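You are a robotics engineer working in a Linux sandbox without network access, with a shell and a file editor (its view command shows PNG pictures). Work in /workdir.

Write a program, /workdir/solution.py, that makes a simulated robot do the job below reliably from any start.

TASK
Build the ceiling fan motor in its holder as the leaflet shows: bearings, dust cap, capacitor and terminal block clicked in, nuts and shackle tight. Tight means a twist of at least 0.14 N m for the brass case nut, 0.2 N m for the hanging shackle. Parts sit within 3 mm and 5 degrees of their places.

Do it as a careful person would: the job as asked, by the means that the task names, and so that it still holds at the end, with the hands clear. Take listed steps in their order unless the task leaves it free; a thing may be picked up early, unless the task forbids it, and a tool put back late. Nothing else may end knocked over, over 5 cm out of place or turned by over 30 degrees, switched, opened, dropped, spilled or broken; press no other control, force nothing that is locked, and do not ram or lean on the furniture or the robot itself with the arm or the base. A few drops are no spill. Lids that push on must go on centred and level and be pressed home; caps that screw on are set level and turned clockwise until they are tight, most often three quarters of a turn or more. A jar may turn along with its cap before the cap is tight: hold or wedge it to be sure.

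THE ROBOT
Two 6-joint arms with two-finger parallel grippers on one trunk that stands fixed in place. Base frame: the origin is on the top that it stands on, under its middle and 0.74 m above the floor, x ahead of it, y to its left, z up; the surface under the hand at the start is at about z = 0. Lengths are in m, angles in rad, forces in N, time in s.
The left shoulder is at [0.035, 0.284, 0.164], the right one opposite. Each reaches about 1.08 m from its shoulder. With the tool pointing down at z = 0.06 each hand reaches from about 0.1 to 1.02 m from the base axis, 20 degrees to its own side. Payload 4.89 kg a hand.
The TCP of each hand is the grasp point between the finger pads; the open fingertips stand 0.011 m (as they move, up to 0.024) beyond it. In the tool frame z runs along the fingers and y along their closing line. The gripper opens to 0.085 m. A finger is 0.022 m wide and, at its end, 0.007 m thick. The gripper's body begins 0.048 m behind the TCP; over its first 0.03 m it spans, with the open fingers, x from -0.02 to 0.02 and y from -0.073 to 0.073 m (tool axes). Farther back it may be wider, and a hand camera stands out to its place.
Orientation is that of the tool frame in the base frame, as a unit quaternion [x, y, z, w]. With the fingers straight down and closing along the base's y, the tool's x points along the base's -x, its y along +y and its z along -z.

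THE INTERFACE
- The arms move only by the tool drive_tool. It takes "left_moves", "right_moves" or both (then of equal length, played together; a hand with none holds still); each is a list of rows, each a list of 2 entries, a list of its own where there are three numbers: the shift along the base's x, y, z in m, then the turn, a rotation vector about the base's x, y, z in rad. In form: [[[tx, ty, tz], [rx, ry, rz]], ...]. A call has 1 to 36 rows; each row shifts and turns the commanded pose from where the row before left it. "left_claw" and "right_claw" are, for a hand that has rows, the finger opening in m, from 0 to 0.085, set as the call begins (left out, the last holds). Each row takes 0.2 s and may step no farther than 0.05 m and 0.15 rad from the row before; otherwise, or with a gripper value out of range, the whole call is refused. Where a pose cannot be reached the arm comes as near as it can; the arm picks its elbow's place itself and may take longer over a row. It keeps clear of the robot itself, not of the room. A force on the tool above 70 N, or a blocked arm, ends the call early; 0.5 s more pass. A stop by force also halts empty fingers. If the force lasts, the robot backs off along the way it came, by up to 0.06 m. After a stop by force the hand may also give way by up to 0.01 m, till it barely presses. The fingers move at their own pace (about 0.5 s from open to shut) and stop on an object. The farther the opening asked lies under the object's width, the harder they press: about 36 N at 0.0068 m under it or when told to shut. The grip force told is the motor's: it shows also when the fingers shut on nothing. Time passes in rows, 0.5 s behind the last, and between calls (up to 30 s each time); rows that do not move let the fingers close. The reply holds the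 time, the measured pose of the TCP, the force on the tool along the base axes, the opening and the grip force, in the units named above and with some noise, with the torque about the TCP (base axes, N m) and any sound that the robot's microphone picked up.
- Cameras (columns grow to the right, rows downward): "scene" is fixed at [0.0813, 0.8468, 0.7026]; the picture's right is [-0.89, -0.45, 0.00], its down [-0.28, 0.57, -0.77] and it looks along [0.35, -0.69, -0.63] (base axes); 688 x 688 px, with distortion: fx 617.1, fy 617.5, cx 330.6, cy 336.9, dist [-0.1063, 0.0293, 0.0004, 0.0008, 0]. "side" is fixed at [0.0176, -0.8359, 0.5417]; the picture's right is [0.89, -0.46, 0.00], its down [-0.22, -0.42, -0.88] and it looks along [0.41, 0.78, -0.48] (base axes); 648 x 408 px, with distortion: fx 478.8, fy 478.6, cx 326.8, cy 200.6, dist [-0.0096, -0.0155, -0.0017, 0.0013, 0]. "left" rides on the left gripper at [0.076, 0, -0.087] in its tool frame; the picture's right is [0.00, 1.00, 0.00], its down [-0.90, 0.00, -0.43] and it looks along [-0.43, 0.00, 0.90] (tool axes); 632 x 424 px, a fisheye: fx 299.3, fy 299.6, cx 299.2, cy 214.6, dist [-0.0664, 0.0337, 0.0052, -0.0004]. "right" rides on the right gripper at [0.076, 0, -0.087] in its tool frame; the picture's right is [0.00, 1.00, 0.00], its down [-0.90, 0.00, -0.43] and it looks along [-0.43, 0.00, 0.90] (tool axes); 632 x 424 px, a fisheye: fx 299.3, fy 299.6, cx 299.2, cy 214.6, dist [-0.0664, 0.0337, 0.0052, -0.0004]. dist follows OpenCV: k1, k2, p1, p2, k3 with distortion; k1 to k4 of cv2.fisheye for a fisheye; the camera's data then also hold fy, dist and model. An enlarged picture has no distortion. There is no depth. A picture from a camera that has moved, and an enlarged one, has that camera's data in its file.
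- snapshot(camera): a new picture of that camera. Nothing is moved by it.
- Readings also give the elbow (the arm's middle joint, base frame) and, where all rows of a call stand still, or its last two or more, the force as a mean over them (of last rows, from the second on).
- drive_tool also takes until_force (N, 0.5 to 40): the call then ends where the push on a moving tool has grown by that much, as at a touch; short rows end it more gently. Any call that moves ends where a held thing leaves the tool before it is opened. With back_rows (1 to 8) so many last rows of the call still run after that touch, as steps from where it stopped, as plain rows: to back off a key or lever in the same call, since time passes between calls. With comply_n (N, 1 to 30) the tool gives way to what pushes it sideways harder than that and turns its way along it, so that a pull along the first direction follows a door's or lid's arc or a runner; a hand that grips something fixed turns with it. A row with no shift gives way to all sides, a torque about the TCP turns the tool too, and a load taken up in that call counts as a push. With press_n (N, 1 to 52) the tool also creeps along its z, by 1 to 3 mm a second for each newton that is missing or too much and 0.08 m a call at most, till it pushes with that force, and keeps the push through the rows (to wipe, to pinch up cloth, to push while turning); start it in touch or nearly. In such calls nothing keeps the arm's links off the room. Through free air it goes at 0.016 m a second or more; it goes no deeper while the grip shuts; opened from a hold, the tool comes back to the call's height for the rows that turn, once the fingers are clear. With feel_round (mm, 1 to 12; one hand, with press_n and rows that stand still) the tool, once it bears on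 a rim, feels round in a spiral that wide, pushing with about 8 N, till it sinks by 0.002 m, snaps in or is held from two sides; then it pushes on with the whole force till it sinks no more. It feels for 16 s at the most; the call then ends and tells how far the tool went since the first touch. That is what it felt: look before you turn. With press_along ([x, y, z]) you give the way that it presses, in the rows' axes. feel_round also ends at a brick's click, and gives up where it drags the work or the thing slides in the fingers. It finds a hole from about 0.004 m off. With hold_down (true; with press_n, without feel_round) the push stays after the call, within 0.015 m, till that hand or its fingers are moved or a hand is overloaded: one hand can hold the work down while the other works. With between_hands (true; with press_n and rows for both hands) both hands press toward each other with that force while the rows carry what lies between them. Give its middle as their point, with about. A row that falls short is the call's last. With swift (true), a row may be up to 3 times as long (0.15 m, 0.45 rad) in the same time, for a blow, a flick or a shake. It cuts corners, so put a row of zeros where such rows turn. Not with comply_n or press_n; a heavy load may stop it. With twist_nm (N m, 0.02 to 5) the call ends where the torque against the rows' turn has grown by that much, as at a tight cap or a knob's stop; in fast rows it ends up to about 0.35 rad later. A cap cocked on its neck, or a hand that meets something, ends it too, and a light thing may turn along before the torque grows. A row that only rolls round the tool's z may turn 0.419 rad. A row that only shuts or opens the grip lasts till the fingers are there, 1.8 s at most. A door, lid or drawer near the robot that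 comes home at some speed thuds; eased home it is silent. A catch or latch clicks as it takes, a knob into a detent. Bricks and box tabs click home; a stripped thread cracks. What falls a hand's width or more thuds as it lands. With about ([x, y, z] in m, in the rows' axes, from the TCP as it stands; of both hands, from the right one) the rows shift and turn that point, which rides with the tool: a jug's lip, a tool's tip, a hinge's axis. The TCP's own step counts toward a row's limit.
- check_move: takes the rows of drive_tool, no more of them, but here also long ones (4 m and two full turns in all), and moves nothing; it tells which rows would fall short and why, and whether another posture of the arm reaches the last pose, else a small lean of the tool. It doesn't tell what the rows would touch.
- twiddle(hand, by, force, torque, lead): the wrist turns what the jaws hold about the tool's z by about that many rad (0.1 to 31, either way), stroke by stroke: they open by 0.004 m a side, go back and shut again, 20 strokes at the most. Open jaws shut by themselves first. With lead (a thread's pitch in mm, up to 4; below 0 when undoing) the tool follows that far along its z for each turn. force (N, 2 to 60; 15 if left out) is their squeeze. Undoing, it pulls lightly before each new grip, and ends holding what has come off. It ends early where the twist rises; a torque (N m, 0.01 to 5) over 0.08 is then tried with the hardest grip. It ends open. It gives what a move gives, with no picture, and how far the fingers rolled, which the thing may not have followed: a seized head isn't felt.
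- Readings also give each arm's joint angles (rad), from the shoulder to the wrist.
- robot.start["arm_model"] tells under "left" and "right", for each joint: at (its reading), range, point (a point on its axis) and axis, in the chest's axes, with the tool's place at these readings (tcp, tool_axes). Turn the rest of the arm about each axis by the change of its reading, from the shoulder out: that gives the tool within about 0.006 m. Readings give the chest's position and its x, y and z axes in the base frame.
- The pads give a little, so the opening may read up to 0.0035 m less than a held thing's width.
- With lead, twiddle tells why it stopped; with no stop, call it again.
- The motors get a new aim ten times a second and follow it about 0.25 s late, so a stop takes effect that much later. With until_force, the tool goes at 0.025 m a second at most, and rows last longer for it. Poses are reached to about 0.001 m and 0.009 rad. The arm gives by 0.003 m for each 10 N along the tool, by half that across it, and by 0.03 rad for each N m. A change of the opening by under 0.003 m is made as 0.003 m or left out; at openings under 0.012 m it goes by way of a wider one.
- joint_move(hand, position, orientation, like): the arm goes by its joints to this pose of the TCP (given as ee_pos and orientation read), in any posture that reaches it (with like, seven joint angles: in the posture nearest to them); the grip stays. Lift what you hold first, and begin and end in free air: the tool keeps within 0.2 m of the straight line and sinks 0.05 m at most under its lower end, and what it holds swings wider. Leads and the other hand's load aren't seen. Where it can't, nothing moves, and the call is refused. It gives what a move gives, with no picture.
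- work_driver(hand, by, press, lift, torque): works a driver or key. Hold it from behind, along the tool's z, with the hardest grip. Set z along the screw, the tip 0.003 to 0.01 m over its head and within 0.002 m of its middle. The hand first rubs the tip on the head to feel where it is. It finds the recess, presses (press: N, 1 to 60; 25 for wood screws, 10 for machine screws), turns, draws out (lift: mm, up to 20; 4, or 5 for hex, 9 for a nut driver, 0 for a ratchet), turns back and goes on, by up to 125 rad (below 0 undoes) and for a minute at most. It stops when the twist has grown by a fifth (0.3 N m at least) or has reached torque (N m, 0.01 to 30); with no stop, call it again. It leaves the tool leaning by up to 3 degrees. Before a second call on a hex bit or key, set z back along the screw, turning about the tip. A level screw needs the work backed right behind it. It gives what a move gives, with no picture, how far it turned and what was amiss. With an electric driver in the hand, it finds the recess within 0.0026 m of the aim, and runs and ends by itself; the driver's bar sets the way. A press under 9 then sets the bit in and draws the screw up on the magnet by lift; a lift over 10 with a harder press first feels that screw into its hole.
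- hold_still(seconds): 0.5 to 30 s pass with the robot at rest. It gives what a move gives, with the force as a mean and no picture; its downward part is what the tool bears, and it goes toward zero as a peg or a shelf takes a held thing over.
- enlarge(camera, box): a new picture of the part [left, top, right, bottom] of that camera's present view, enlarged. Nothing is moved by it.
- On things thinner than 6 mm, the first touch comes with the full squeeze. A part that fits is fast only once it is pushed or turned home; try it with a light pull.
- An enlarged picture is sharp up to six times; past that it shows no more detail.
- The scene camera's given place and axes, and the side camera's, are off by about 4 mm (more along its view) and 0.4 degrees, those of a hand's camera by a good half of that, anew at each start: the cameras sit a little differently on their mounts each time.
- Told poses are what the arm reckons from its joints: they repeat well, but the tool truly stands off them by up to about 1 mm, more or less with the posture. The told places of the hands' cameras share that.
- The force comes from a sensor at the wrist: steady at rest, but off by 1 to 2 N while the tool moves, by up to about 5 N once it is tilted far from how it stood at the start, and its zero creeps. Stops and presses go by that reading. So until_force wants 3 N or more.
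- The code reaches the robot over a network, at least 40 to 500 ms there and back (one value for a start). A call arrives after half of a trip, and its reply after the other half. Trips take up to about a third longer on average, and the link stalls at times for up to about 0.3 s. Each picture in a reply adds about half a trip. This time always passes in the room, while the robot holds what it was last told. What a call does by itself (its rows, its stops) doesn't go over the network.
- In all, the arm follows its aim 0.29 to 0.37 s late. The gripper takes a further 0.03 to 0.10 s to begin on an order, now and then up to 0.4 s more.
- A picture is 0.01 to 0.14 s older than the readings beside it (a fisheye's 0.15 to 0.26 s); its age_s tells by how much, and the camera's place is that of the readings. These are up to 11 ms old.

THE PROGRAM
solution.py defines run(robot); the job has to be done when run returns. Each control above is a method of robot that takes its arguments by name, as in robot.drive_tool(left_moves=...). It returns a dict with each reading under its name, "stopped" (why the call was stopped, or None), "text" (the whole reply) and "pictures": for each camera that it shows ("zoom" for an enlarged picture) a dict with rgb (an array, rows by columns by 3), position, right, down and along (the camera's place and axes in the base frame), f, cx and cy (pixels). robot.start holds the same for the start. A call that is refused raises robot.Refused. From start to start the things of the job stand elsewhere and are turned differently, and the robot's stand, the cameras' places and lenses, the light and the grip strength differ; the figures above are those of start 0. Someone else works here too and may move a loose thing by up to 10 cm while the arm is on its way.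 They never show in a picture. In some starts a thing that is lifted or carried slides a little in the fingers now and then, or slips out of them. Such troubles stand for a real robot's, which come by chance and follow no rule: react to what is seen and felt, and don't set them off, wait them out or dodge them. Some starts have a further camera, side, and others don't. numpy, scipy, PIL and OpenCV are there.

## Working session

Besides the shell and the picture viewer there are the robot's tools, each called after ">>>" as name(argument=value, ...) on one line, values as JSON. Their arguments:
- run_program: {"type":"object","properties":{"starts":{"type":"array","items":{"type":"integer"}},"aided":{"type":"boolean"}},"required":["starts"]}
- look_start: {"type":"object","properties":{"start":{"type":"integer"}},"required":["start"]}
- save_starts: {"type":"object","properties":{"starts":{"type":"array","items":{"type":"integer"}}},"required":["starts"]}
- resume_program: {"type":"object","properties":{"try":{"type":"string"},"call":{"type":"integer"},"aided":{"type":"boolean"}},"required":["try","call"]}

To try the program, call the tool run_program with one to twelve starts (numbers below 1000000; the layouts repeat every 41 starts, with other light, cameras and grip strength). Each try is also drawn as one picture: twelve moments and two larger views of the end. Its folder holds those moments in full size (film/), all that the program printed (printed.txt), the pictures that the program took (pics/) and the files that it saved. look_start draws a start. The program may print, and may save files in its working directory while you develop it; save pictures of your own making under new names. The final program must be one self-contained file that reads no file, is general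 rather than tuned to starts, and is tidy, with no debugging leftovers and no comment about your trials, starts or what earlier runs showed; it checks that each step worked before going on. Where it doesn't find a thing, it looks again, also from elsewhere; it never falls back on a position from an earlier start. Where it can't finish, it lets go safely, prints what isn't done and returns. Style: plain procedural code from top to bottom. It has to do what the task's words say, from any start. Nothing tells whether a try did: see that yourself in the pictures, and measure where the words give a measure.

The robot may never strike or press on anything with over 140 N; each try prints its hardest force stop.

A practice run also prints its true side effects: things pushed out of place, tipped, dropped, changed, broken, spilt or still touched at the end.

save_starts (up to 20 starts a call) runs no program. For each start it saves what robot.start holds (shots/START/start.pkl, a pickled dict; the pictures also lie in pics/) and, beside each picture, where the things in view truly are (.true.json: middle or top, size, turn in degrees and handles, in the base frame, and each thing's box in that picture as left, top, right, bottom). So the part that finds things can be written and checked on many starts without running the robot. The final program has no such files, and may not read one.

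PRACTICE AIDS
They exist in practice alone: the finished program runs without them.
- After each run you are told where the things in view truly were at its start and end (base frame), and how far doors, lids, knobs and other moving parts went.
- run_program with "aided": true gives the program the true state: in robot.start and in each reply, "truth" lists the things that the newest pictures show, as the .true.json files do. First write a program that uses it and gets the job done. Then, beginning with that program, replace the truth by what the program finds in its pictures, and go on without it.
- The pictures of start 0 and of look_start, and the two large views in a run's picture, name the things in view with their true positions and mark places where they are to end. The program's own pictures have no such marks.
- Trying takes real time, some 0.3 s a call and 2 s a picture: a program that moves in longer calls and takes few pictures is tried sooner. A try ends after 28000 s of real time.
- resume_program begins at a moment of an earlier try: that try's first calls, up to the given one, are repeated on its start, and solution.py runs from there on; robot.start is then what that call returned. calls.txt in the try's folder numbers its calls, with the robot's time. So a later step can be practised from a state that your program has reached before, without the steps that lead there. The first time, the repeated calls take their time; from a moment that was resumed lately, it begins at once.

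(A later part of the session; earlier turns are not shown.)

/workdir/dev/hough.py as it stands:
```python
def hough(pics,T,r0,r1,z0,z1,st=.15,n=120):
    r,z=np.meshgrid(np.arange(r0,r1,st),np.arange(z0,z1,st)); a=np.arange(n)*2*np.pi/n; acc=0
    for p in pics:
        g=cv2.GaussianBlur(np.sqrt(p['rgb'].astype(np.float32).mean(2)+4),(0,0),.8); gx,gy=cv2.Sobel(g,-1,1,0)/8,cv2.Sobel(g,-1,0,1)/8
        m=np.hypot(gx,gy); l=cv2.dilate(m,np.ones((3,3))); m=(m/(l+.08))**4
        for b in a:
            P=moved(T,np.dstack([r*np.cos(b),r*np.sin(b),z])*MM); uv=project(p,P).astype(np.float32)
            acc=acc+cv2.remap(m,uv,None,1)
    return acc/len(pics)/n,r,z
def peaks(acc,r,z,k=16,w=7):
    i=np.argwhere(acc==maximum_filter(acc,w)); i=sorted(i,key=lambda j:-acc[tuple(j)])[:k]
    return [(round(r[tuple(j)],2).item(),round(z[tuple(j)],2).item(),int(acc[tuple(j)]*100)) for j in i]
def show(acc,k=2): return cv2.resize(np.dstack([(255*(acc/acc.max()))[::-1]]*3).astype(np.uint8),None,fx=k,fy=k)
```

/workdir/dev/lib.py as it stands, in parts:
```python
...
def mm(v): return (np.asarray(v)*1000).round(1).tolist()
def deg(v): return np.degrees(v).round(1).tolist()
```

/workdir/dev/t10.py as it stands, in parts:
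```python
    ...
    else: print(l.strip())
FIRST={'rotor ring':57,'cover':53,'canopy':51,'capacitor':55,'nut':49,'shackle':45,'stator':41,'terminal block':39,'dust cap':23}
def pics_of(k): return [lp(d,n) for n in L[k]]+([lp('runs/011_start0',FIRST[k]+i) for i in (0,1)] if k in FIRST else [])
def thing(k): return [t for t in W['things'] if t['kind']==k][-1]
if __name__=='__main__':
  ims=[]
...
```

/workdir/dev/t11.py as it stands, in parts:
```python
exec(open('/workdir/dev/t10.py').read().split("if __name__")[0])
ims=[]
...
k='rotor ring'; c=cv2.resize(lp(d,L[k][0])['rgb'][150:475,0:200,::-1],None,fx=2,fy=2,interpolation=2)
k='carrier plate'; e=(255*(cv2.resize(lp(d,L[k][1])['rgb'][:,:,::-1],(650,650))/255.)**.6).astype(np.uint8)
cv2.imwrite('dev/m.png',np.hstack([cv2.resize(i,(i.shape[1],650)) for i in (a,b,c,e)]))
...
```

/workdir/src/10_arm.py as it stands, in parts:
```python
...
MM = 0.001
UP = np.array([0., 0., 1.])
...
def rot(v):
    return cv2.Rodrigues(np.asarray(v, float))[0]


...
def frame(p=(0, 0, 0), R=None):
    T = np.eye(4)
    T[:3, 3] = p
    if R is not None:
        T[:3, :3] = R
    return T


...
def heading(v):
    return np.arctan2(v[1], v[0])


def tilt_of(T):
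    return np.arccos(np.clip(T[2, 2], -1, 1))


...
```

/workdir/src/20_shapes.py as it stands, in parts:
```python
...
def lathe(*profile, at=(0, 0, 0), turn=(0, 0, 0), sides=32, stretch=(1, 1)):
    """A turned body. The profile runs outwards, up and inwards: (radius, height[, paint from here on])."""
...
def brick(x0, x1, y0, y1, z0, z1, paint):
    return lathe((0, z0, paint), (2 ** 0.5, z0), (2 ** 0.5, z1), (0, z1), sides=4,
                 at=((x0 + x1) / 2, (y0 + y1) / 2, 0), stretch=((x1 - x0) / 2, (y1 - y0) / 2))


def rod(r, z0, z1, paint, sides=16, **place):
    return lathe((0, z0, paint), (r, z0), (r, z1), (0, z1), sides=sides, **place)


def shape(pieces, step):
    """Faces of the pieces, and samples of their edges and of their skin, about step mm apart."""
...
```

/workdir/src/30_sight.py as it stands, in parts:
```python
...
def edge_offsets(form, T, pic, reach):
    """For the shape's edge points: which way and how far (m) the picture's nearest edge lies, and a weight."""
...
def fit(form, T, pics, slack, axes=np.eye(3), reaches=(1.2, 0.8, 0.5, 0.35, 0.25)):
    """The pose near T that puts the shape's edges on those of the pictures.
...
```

View /workdir/dev/m.png

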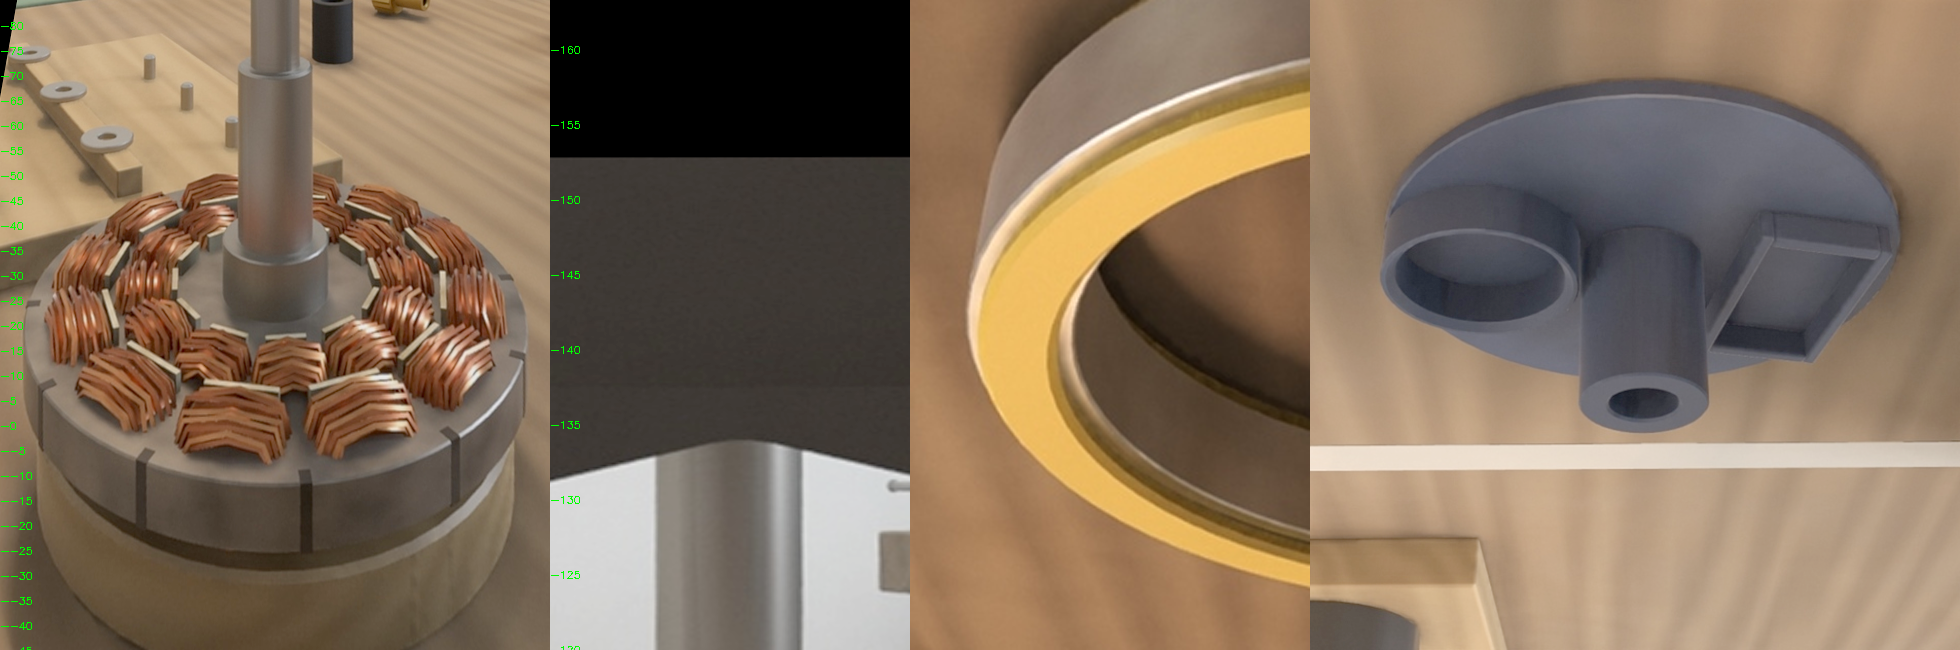

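```bash
cd /workdir; cat > dev/t12.py <<'E'
exec(open('/workdir/dev/t10.py').read().split("if __name__")[0])
def tune(make,x,pics,T,step=2.5,slack=[2,2,.5,.5,.5,3]):
    x=dict(x)
    def cost(x):
        f=shape(make(**x),step); s=0
        for p in pics:
            _,_,o,w=edge_offsets(f,T,p,sg); s+=(w*np.exp(-.5*(o/sg)**2)).sum()
        return s/len(pics)
    for sg,ds in ((.5*MM,(-2,-1,-.5,.5,1,2)),(.3*MM,(-.6,-.3,.3,.6)),(.2*MM,(-.2,.2))):
        T=fit(shape(make(**x),step),T,pics,slack)
        for k in x: x[k]+=max((cost({**x,k:x[k]+d}),d) for d in (0,)+ds)[1]
    print({k:round(v,2) for k,v in x.items()},round(cost(x),2),mm(T[:3,3]),deg(tilt_of(T)),flush=True)
def flat(k,z): T=thing(k)['T']; return frame(T[:3,3]*[1,1,0]+UP*z*MM,rot(UP*heading(T[:3,0])))
fix=[2,2,.01,.01,.01,2]
tune(lambda a,b,c,d,R,e,g:[lathe((0,0,'any'),(5.9,0),(5.9,12),(e,12),(e,c),(g,c),(g,d),(4.9,d),(4.9,155),(0,155)),lathe((10,a,'any'),(R,a),(R,b),(10,b),sides=48)],dict(a=13,b=27,c=37.5,d=71.5,R=48.5,e=10.5,g=7.4),pics_of('stator'),flat('stator',4.5),3,fix)
tune(lambda a,b,r,R,q,Q,H:[lathe((q,0,'any'),(Q,0),(Q,a),(R,a),(R,b),(Q,b),(Q,H),(q,H),(q,b),(r,b),(r,a),(q,a),sides=64)],dict(a=3,b=17,r=49,R=60,q=50.5,Q=58,H=20),pics_of('rotor ring'),flat('rotor ring',.7),4,fix)
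tune(lambda t,H,cx,ri,ro,h,bx,a,b,w,g:[lathe((5.2,0,'navy'),(40,0),(40,t),(9.4,t),(9.4,H),(5.2,H)),lathe((ri,t,'navy'),(ro,t),(ro,h),(ri,h),at=(cx,0,0)),brick(bx-a-w,bx-a,-b-w,b+w,t,g,'navy'),brick(bx+a,bx+a+w,-b-w,b+w,t,g,'navy'),brick(bx-a,bx+a,-b-w,-b,t,g,'navy'),brick(bx-a,bx+a,b,b+w,t,g,'navy')],dict(t=3,H=28,cx=24.5,ri=12.9,ro=14.8,h=10,bx=-23.5,a=8.3,b=15.3,w=2,g=8),pics_of('carrier plate'),flat('carrier plate',.3),2.5,fix)
across=(np.pi/2,0,0)
tune(lambda r,h,g,a,b,H,z,R,e,t:[lathe((0,14,'any'),(5,14),(5,0),(r,0),(r,h),(0,h)),brick(-a,a,-b,b,h,g,'any'),brick(-a,a,-b,t-b,g,H,'any'),brick(-a,a,b-t,b,g,H,'any'),rod(4.2,-e,e,'any',8,at=(0,0,z),turn=across),lathe((0,-11,'black'),(R,-11),(R,-7),(7,-2),(7,2),(R,7),(R,11),(0,11),at=(0,0,z),turn=across,sides=24)],dict(r=12,h=17.5,g=21,a=12.5,b=13.2,H=53,z=41.5,R=12,e=16.5,t=2),pics_of('shackle'),thing('shackle')['T'],2.5,[2,2,2,2,2,2])
tune(lambda a,b,h,H,c,d,e:[brick(-a,a,-b,b,0,h,'white')]+[brick(-c,c,y-d,y+d,h,H,'white') for y in(-e,0,e)]+[rod(2.3,H,H+.1,'any',8,at=(x,y,0)) for x in(-4,4) for y in(-10,0,10)],dict(a=8,b=15,h=12,H=17,c=7.7,d=3.9,e=10.2),pics_of('terminal block'),flat('terminal block',-.2),2)
E
time python3 dev/t12.py
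```

```text
[202 582s] == checkpoint oblique real 298s cpu 6s
{'a': 14.7, 'b': 26.8, 'c': 37.8, 'd': 71.9, 'R': 48.5, 'e': 10.5, 'g': 7.4} 0.47 [441.7, -148.0, 4.5] 0.0
{'a': 2.7, 'b': 16.7, 'r': 48.8, 'R': 59.9, 'q': 51.0, 'Q': 57.3, 'H': 20.2} 0.5 [621.1, 422.3, 0.7] 0.0
{'t': 3, 'H': 27.8, 'cx': 25.0, 'ri': 12.7, 'ro': 12.8, 'h': 10, 'bx': -24.0, 'a': 8.1, 'b': 15.3, 'w': 2, 'g': 7.8} 0.5 [203.7, 398.3, 0.3] 0.0
{'r': 12.5, 'h': 17.0, 'g': 21, 'a': 12.0, 'b': 13.2, 'H': 53.5, 'z': 41.6, 'R': 13.3, 'e': 16.2, 't': 2} 0.46 [264.7, -114.4, 12.4] 91.0
{'a': 7.7, 'b': 15, 'h': 11.5, 'H': 17, 'c': 7.7, 'd': 3.6, 'e': 10.2} 0.53 [531.2, -237.5, -0.1] 0.6
real	0m21.205s
user	0m24.066s
sys	0m0.163s
```

```bash
cd /workdir && cat build.sh && wc -l src/*.py dev/*.py && cat src/10_arm.py src/20_shapes.py
```

```text
#!/bin/bash
# build.sh            -> final solution.py ; build.sh dev/x.py -> dev build with hooks and that file appended
cd /workdir
if [ -z "$1" ]; then cat src/*.py > solution.py; else cat src/*.py dev/hooks.py "$@" > solution.py; fi
python3 -m py_compile solution.py && wc -l solution.py
   176 src/10_arm.py
   139 src/20_shapes.py
   213 src/30_sight.py
   202 src/35_find.py
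   276 src/40_move.py
   194 src/50_look.py
    64 dev/base0.py
    16 dev/e1.py
    47 dev/e2.py
    33 dev/e3.py
    38 dev/e4.py
    12 dev/e5.py
    14 dev/e6.py
    17 dev/e7.py
    31 dev/hooks.py
    13 dev/hough.py
    29 dev/kin.py
    30 dev/lib.py
    10 dev/m1.py
    29 dev/m2.py
    17 dev/m3.py
    21 dev/m4.py
     8 dev/m5.py
    27 dev/meas.py
    13 dev/mont.py
    15 dev/ortho.py
    15 dev/t1.py
    23 dev/t10.py
    18 dev/t11.py
    20 dev/t12.py
    25 dev/t2.py
    28 dev/t3.py
    21 dev/t4.py
    13 dev/t5.py
    19 dev/t6.py
     9 dev/t7.py
     9 dev/t8.py
    15 dev/t9.py
     7 dev/truth.py
  1906 total
import cv2
import numpy as np
from scipy.ndimage import maximum_filter
from scipy.spatial import cKDTree
from scipy.spatial.transform import Rotation

MM = 0.001
UP = np.array([0., 0., 1.])
HANDS = ('right', 'left')
OTHER = {'left': 'right', 'right': 'left'}
MIRROR = {'left': np.array([1., -1., 1.]), 'right': np.ones(3)}
SHOULDER = np.array([0.06, -0.42, 0.164])
JOINT_LOW = np.array([-2.9, -1.6, 0.2, -1.1, 0.45, -2.95])
JOINT_HIGH = np.array([2.9, 1.9, 2.8, 4.7, 2.7, 2.95])
CAMERA_AT = np.array([0.076, 0., -0.087])
STILL = [[0, 0, 0], [0, 0, 0]]

W = {}


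class Trouble(Exception):
    """A step did not work."""


# ---------------------------------------------------------------- geometry

def rot(v):
    return cv2.Rodrigues(np.asarray(v, float))[0]


def rotvec(R):
    return Rotation.from_matrix(R).as_rotvec()


def norm(v):
    return np.linalg.norm(v, axis=-1)


def unit(v):
    v = np.asarray(v, float)
    return v / (norm(v)[..., None] + 1e-12)


def cross(a, b):
    return np.array([a[1] * b[2] - a[2] * b[1], a[2] * b[0] - a[0] * b[2], a[0] * b[1] - a[1] * b[0]])


def level(angle):
    return np.array([np.cos(angle), np.sin(angle), 0.])


def frame(p=(0, 0, 0), R=None):
    T = np.eye(4)
    T[:3, 3] = p
    if R is not None:
        T[:3, :3] = R
    return T


def inverse(T):
    return frame(-T[:3, :3].T @ T[:3, 3], T[:3, :3].T)


def moved(T, points):
    return points @ T[:3, :3].T + T[:3, 3]


def shifted(T, d):
    return frame(T[:3, 3] + d, T[:3, :3])


def turned(T, v, about=None):
    about = T[:3, 3] if about is None else about
    return frame(about + rot(v) @ (T[:3, 3] - about), rot(v) @ T[:3, :3])


def swing(a, b):
    """The shortest turn that takes direction a to direction b, as a rotation vector."""
    n = cross(a, b)
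    return (unit(n) if norm(n) > 1e-9 else np.array([1., 0, 0])) * np.arctan2(norm(n), a @ b)


def heading(v):
    return np.arctan2(v[1], v[0])


def tilt_of(T):
    return np.arccos(np.clip(T[2, 2], -1, 1))


def downward(yaw, lean=0.):
    """Tool axes with the fingers down, leaning towards yaw. At a positive lean the camera is on the upper side."""
    return rot([0, 0, yaw]) @ rot([0, np.pi - lean, 0]) @ rot([0, 0, np.pi])


# ---------------------------------------------------------------- the arms' shape

def joints_for(hand, T):
    """The joint angles for a pose of the tool; None if it is out of reach."""
    m = MIRROR[hand]
    z, x = T[:3, 2] * m, T[:3, 0] * m
    w = T[:3, 3] * m - 0.242 * z - SHOULDER
    r = np.hypot(w[0], w[1])
    if r < 0.15:
        return None
    q1 = heading(w) - np.arcsin(0.134 / r)
    ahead, side = level(q1), level(q1 + np.pi / 2)
    u = unit(cross(z, side))
    a, b = (w - 0.1 * u) @ ahead, (w - 0.1 * u)[2]
    c = (a * a + b * b - 0.425 ** 2 - 0.392 ** 2) / (2 * 0.425 * 0.392)
    if abs(c) > 1:
        return None
    q3 = np.arccos(c)
    q2 = np.arctan2(a, b) - np.arctan2(0.392 * np.sin(q3), 0.425 + 0.392 * c)
    q = np.array([q1, q2, q3, q2 + q3 + np.arctan2(u[2], u @ ahead), np.arccos(z @ side),
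                  np.arctan2(x @ cross(u, z), -x @ u)])
    return q if np.all(q > JOINT_LOW) and np.all(q < JOINT_HIGH) else None


def arm_at(hand, q):
    """The tool's frame, and balls (x, y, z, radius) that fill the arm: 28 for its links, then 12 for its wrist."""
    ahead, side = level(q[0]), level(q[0] + np.pi / 2)
    elbow = SHOULDER + 0.425 * (ahead * np.sin(q[1]) + UP * np.cos(q[1]))
    wrist = elbow + 0.392 * (ahead * np.sin(q[1] + q[2]) + UP * np.cos(q[1] + q[2]))
    u = ahead * np.cos(q[3] - q[1] - q[2]) + UP * np.sin(q[3] - q[1] - q[2])
    z = side * np.cos(q[4]) + cross(side, u) * np.sin(q[4])
    x = cross(u, z) * np.sin(q[5]) - u * np.cos(q[5])
    w = wrist + 0.134 * side + 0.1 * u
    links = [(SHOULDER - 0.14 * UP, SHOULDER + 0.01 * UP, 0.072, 4),
             (SHOULDER + 0.06 * side, SHOULDER + 0.16 * side, 0.066, 4),
             (0.9 * SHOULDER + 0.1 * elbow + 0.138 * side, elbow + 0.138 * side, 0.058, 9),
             (elbow + 0.01 * side, elbow + 0.16 * side, 0.064, 3),
             (0.9 * elbow + 0.1 * wrist, 0.15 * elbow + 0.85 * wrist, 0.046, 8),
             (wrist - 0.02 * side, wrist + 0.09 * side, 0.047, 4),
             (w - 0.125 * u, w - 0.04 * u, 0.047, 3),
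             (w - 0.025 * z, w + 0.09 * z, 0.045, 5)]
    m = MIRROR[hand]
    balls = np.vstack([np.c_[np.linspace(a, b, n) * m, np.full(n, r)] for a, b, r, n in links])
    return frame((w + 0.242 * z) * m, np.c_[x * m, cross(z * m, x * m), z * m]), balls


def finger_reach(width):
    """How far the fingertips stand beyond the TCP at this opening."""
    return 0.0243 - 0.05715 + np.sqrt(0.05715 ** 2 - ((width - 0.012) / 2) ** 2)


def hand_boxes(width, shut=None):
    """Low and high corners of boxes that fill the hand while it shuts from width to shut. The pads come first."""
    shut = width if shut is None else shut
    tip, root = finger_reach(shut) / MM, finger_reach(width) / MM - 37.5
    a, b = shut / 2 / MM, width / 2 / MM
    finger = [(-11, a, root, 11, b + 7, tip), (-8, a + 7, root, 8, b + 14, tip - 6),
              (-14, a + 1, root - 22, 14, b + 36, root + 4)]
    boxes = [box for x0, y0, z0, x1, y1, z1 in finger
             for box in ((x0, y0, z0, x1, y1, z1), (x0, -y1, z0, x1, -y0, z1))]
    span = 67 + b / 5
    boxes += [(-21, -span, -100, 21, span, -46), (-21, a - 8, -50, 21, b + 20, root - 8),
              (-21, -b - 20, -50, 21, 8 - a, root - 8), (-40, -32, -160, 40, 32, -98), (-26, -41, -160, 26, 41, -98),
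              (-58, -22, -122, -30, 22, -80), (62, -17, -116, 101, 17, -79), (38, -8, -128, 75, 8, -100)]
    return np.array(boxes).reshape(-1, 2, 3) * MM


def box_gaps(boxes, points):
    """Distance of every point from every box (below zero inside)."""
    d = np.maximum(boxes[:, None, 0] - points, points - boxes[:, None, 1])
    return np.sqrt((np.maximum(d, 0) ** 2).sum(-1)) + np.minimum(d.max(-1), 0)


def ball_gap(a, b):
    return (norm(a[:, None, :3] - b[:, :3]) - a[:, None, 3] - b[:, 3]).min()


def own_gap(T, balls, boxes):
    """How near the hand and wrist come to their own arm."""
    hand = box_gaps(boxes, moved(inverse(T), balls[:28, :3])) - balls[:28, 3]
    return min(hand.min(), ball_gap(balls[32:], balls[:17]))


# ---------------------------------------------------------------- the parts' shapes (in mm, z up as they are fitted)

def lathe(*profile, at=(0, 0, 0), turn=(0, 0, 0), sides=32, stretch=(1, 1)):
    """A turned body. The profile runs outwards, up and inwards: (radius, height[, paint from here on])."""
    paint = []
    for point in profile:
        paint.append(point[2] if len(point) > 2 else paint[-1])
    rz = np.array([point[:2] for point in profile], float)
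    a = (np.arange(sides) + 0.5) * 2 * np.pi / sides
    ring = np.c_[np.cos(a), np.sin(a)] * stretch * (1 + (np.pi / sides) ** 2 / 3 if sides > 6 else 1)
    grid = np.dstack([rz[:, None, :1] * ring, np.repeat(rz[:, 1:], sides, 1)])
    return (grid @ rot(turn).T + at) * MM, paint


def brick(x0, x1, y0, y1, z0, z1, paint):
    return lathe((0, z0, paint), (2 ** 0.5, z0), (2 ** 0.5, z1), (0, z1), sides=4,
                 at=((x0 + x1) / 2, (y0 + y1) / 2, 0), stretch=((x1 - x0) / 2, (y1 - y0) / 2))


def rod(r, z0, z1, paint, sides=16, **place):
    return lathe((0, z0, paint), (r, z0), (r, z1), (0, z1), sides=sides, **place)


def shape(pieces, step):
    """Faces of the pieces, and samples of their edges and of their skin, about step mm apart."""
    faces, edges, skin = [], [], []
    for grid, paint in pieces:
        quads = np.stack([grid, np.roll(grid, -1, 1), np.roll(grid, (-1, -1), (0, 1)), np.roll(grid, -1, 0)], 2)
        normals = np.cross(quads[:, :, 2] - quads[:, :, 0], quads[:, :, 3] - quads[:, :, 1])
        real, normals, sides = norm(normals)[:, 0] > 1e-10, unit(normals), grid.shape[1]
        for i in np.flatnonzero(real):
            faces.append(quads[i])
            a, b, c, d = quads[i].transpose(1, 0, 2)
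            crease = normals[i, 0] @ normals[i - 1, 0] < 0.93 or paint[i] != paint[i - 1]
            for p, q, beside, sharp in ((a, b, normals[i - 1], crease), (a, d, np.roll(normals[i], 1, 0), sides <= 6)):
                length = norm(q - p).max()
                if length > 1e-5 and np.abs(beside - normals[i]).max() + (q is b) * sharp > 1e-6:
                    count = int(length / step / MM) + 1
                    for s in (np.arange(count) + 0.5) / count:
                        edges.append(np.c_[p + s * (q - p), unit(q - p), normals[i], beside,
                                           np.full(sides, sharp), norm(q - p) / count])
            rows = int(norm(d - a).max() / step / MM) + 1
            for t in (np.arange(rows) + 0.5) / rows:
                p, q = a + t * (d - a), b + t * (c - b)
                count = int(norm(q - p).max() / step / MM) + 1
                for s in (np.arange(count) + 0.5) / count:
                    skin.append(np.c_[p + s * (q - p), normals[i], norm(q - p) * norm(d - a) / count / rows,
                                      np.full(sides, list(PAINTS).index(paint[i]))])
    edges, skin = np.vstack(edges), np.vstack(skin)
    cloud = np.vstack([edges[edges[:, 12] > 0, :3], skin[:, :3]])
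    cloud = cloud[np.unique(np.round(cloud / step / MM), axis=0, return_index=True)[1]]
    low, high = cloud.min(0), cloud.max(0)
    return dict(faces=np.vstack(faces), edges=edges, skin=skin, cloud=cloud, middle=(low + high) / 2,
                height=high[2], size=norm(cloud - (low + high) / 2).max(),
                paint=list(PAINTS)[np.argmax(np.bincount(skin[:, 7].astype(int), skin[:, 6] * (skin[:, 7] > 0)))])


# Each paint's ranges of log brightness, log red/green and log green/blue, against those of the bench top.
PAINTS = {'any': None,
          'brass': ((-1.6, 1.2), (-0.3, 0.25), (0.22, 2.0)),
          'yellow': ((-0.2, 1.0), (-0.25, 0.1), (0.2, 1.2)),
          'copper': ((-1.0, 0.6), (0.18, 0.8), (-0.1, 0.5)),
          'coil': ((-1.5, 0.6), (0.2, 1.0), (0.1, 1.5)),
          'red': ((-0.6, 0.8), (0.12, 1.0), (-0.6, -0.02)),
          'blue': ((-0.7, 0.7), (-1.0, -0.3), (-1.3, -0.55)),
          'navy': ((-1.3, 0.1), (-0.6, -0.17), (-0.9, -0.33)),
          'black': ((-3.5, -0.65), (-0.5, 0.03), (-0.6, -0.03)),
          'white': ((-0.05, 1.3), (-0.45, -0.06), (-0.5, -0.05)),
          'steel': ((-0.4, 1.2), (-0.45, -0.09), (-0.55, -0.1)),
          'iron': ((-1.5, 0.2), (-0.45, -0.09), (-0.55, -0.1)),
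          'grey': ((-3.5, 1.2), (-0.45, -0.07), (-0.55, -0.08)),
          'metal': ((-0.75, 1.2), (-0.45, -0.05), (-0.55, -0.07)),
          'wood': ((-1.0, 0.6), (-0.09, 0.1), (-0.11, 0.17))}

STUD_RADIUS = 73
STUDS = [level(a)[:2] * STUD_RADIUS for a in np.radians([0, 120, 240])]
FLANGE, STUD_TOP = 44, 63
WASHER_PITCH = 46


def bearing(bore, seal, outer, height, paint):
    return [lathe((bore + 0.7, 0, 'steel'), (seal[0], 0, paint), (seal[1], 0, 'steel'), (outer - 0.4, 0, 'any'),
                  (outer, 0.4), (outer, height - 0.4), (outer - 0.4, height, 'steel'), (seal[1], height, paint),
                  (seal[0], height, 'steel'), (bore + 0.7, height, 'any'), (bore, height - 0.7), (bore, 0.7))]


def build_shapes():
    across = (np.pi / 2, 0, 0)
    case = [lathe((0, 12, 'any'), (50, 12), (62, 41), (80, 41), (80, 43), (79, FLANGE, 'iron'), (66, FLANGE, 'metal'),
                  (61.5, FLANGE, 'any'), (60.3, 42.8), (60.3, 34), (53.3, 34, 'iron'), (38, 16), (20.8, 16, 'any'), (20.8, 27),
                  (17.3, 27), (16.1, 25.9), (16.1, 21), (10.8, 21), (10.8, 16), (0, 16), sides=64)]
    case += [lathe((0, FLANGE, 'any'), (2.5, FLANGE), (2.5, STUD_TOP - 1.5), (1.5, STUD_TOP), (0, STUD_TOP), at=(x, y, 0),
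                   sides=16) for x, y in STUDS]
    shaft = lathe((0, 0, 'any'), (5.9, 0), (5.9, 15), (10, 15), (10, 39), (7.4, 39), (7.4, 74), (4.9, 74),
                  (4.9, 154.2), (4.1, 155), (0, 155))
    pocket = [brick(-33, -31, -17, 17, 2, 7, 'navy'), brick(-14.5, -12.5, -17, 17, 2, 7, 'navy'),
              brick(-31, -14.5, -17, -15, 2, 7, 'navy'), brick(-31, -14.5, 15, 17, 2, 7, 'navy')]
    pieces = {
        'case': (case, 4),
        'holder': ([brick(-92, 92, -92, 92, 0, 10, 'any'),
                    lathe((66, 10, 'any'), (86, 10), (86, 39), (66, 39), sides=48)], 4),
        'tray': ([brick(-65, 65, -75, 75, 0, 12, 'any'), brick(0, 8, -66, 66, 12, 20, 'any')]
                 + [rod(r, 12, 22, 'any', at=(x, y, 0)) for x, y, r in
                    ((-37, -22, 2.3), (-37, 14, 2.3), (-37, 50, 2.3), (45, -38, 4.5), (45, 14, 4.5), (45, 52, 6.5))], 4),
        'stand': ([lathe((11, 0, 'any'), (46, 0), (46, 19, 'wood'), (11, 19, 'any'), sides=48)], 4),
        'red bearing': (bearing(6.05, (8.15, 13.75), 16, 10, 'red'), 2.5),
        'blue bearing': (bearing(7.5, (9.9, 15), 17.5, 11, 'blue'), 2.5),
        'rotor ring': ([lathe((50, 0, 'any'), (60, 0), (60, 19), (58.8, 20, 'yellow'), (51.5, 20, 'any'), (49.4, 19),
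                              (49.4, 1), sides=64)], 4),
        'stator': ([shaft, lathe((10, 20, 'any'), (48.5, 20), (48.5, 30), (44, 30, 'coil'), (36, 33), (28, 33),
                                 (19, 30, 'any'), (10, 30), sides=48)], 3),
        'spacer': ([lathe((8.3, 0, 'brass'), (10.7, 0), (10.7, 14), (8.3, 14), (7.65, 13.3), (7.65, 0.7))], 2.5),
        'cover': ([lathe((61, 0, 'copper'), (80, 0), (80, 2.3), (63.9, 2.3), (63.9, 11), (61.6, 14.5), (42, 20.5),
                         (22, 23, 'any'), (22, 34.3), (21.4, 35), (18.7, 35), (17.7, 33.8), (17.7, 28), (12, 28),
                         (12, 21), sides=64)]
                  + [rod(3.2, 2.3, 2.35, 'any', at=(x, y, 0)) for x, y in STUDS], 4),
        'washer': ([lathe((3, 0, 'steel'), (8, 0, 'any'), (8, 2, 'steel'), (3, 2, 'any'))], 2),
        'nut': ([lathe((0, 14, 'any'), (3, 14), (3, 0, 'brass'), (5.5, 0), (5.5, 16), (9.9, 16), (9.9, 28), (0, 28))], 2),
        'dust cap': ([lathe((22.3, 0, 'any'), (25, 0), (25, 11.3), (24.3, 12, 'steel'), (8.25, 12, 'any'), (8.25, 10),
                            (22.3, 10))], 3),
        'carrier plate': ([lathe((5.2, 0, 'navy'), (40, 0), (40, 2), (9.4, 2), (9.4, 27), (5.2, 27, 'any'), sides=48),
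                           lathe((12.9, 2, 'navy'), (14.8, 2), (14.8, 9), (12.9, 9), at=(24, 0, 0))] + pocket, 3),
        'terminal block': ([brick(-8, 8, -15, 15, 0, 12, 'white')]
                           + [brick(-7.8, 7.8, y - 3.9, y + 3.9, 12, 17, 'white') for y in (-10.2, 0, 10.2)]
                           + [rod(2.3, 17, 17.1, 'any', 8, at=(x, y, 0)) for x in (-4, 4) for y in (-10, 0, 10)], 2),
        'capacitor': ([lathe((0, 0, 'white'), (11.8, 0), (12.6, 0.8), (12.6, 38), (11.5, 38, 'red'), (0, 38)),
                       rod(2.5, 38, 42, 'any', 8)], 2.5),
        'sleeve': ([lathe((5.8, 0, 'black'), (9.4, 0), (9.4, 27), (5.8, 27), (5.15, 26.3), (5.15, 0.7))], 2.5),
        'canopy': ([lathe((41, 0, 'copper'), (43, 0), (43, 42), (36.7, 53.2), (14.6, 56), (14.6, 67.2), (13.8, 68),
                          (4.9, 68, 'any'), (4.9, 54), (41, 42), sides=48)], 4),
        'shackle': ([lathe((0, 14, 'any'), (5, 14), (5, 0, 'metal'), (12, 0), (12, 17.2), (0, 17.2)),
                     brick(-13, 13, -13.2, 13.2, 17.2, 21, 'metal'), brick(-13, 13, -13.2, -11.2, 21, 53, 'metal'),
                     brick(-13, 13, 11.2, 13.2, 21, 53, 'metal'),
                     rod(4.2, -16.5, 16.5, 'any', 8, at=(0, 0, 41.5), turn=across),
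                     lathe((0, -11, 'black'), (13, -11), (13, -7), (9, -2), (9, 2), (13, 7), (13, 11), (0, 11),
                           at=(0, 0, 41.5), turn=across, sides=24)], 2.5)}
    return {kind: shape(*made) for kind, made in pieces.items()}
```

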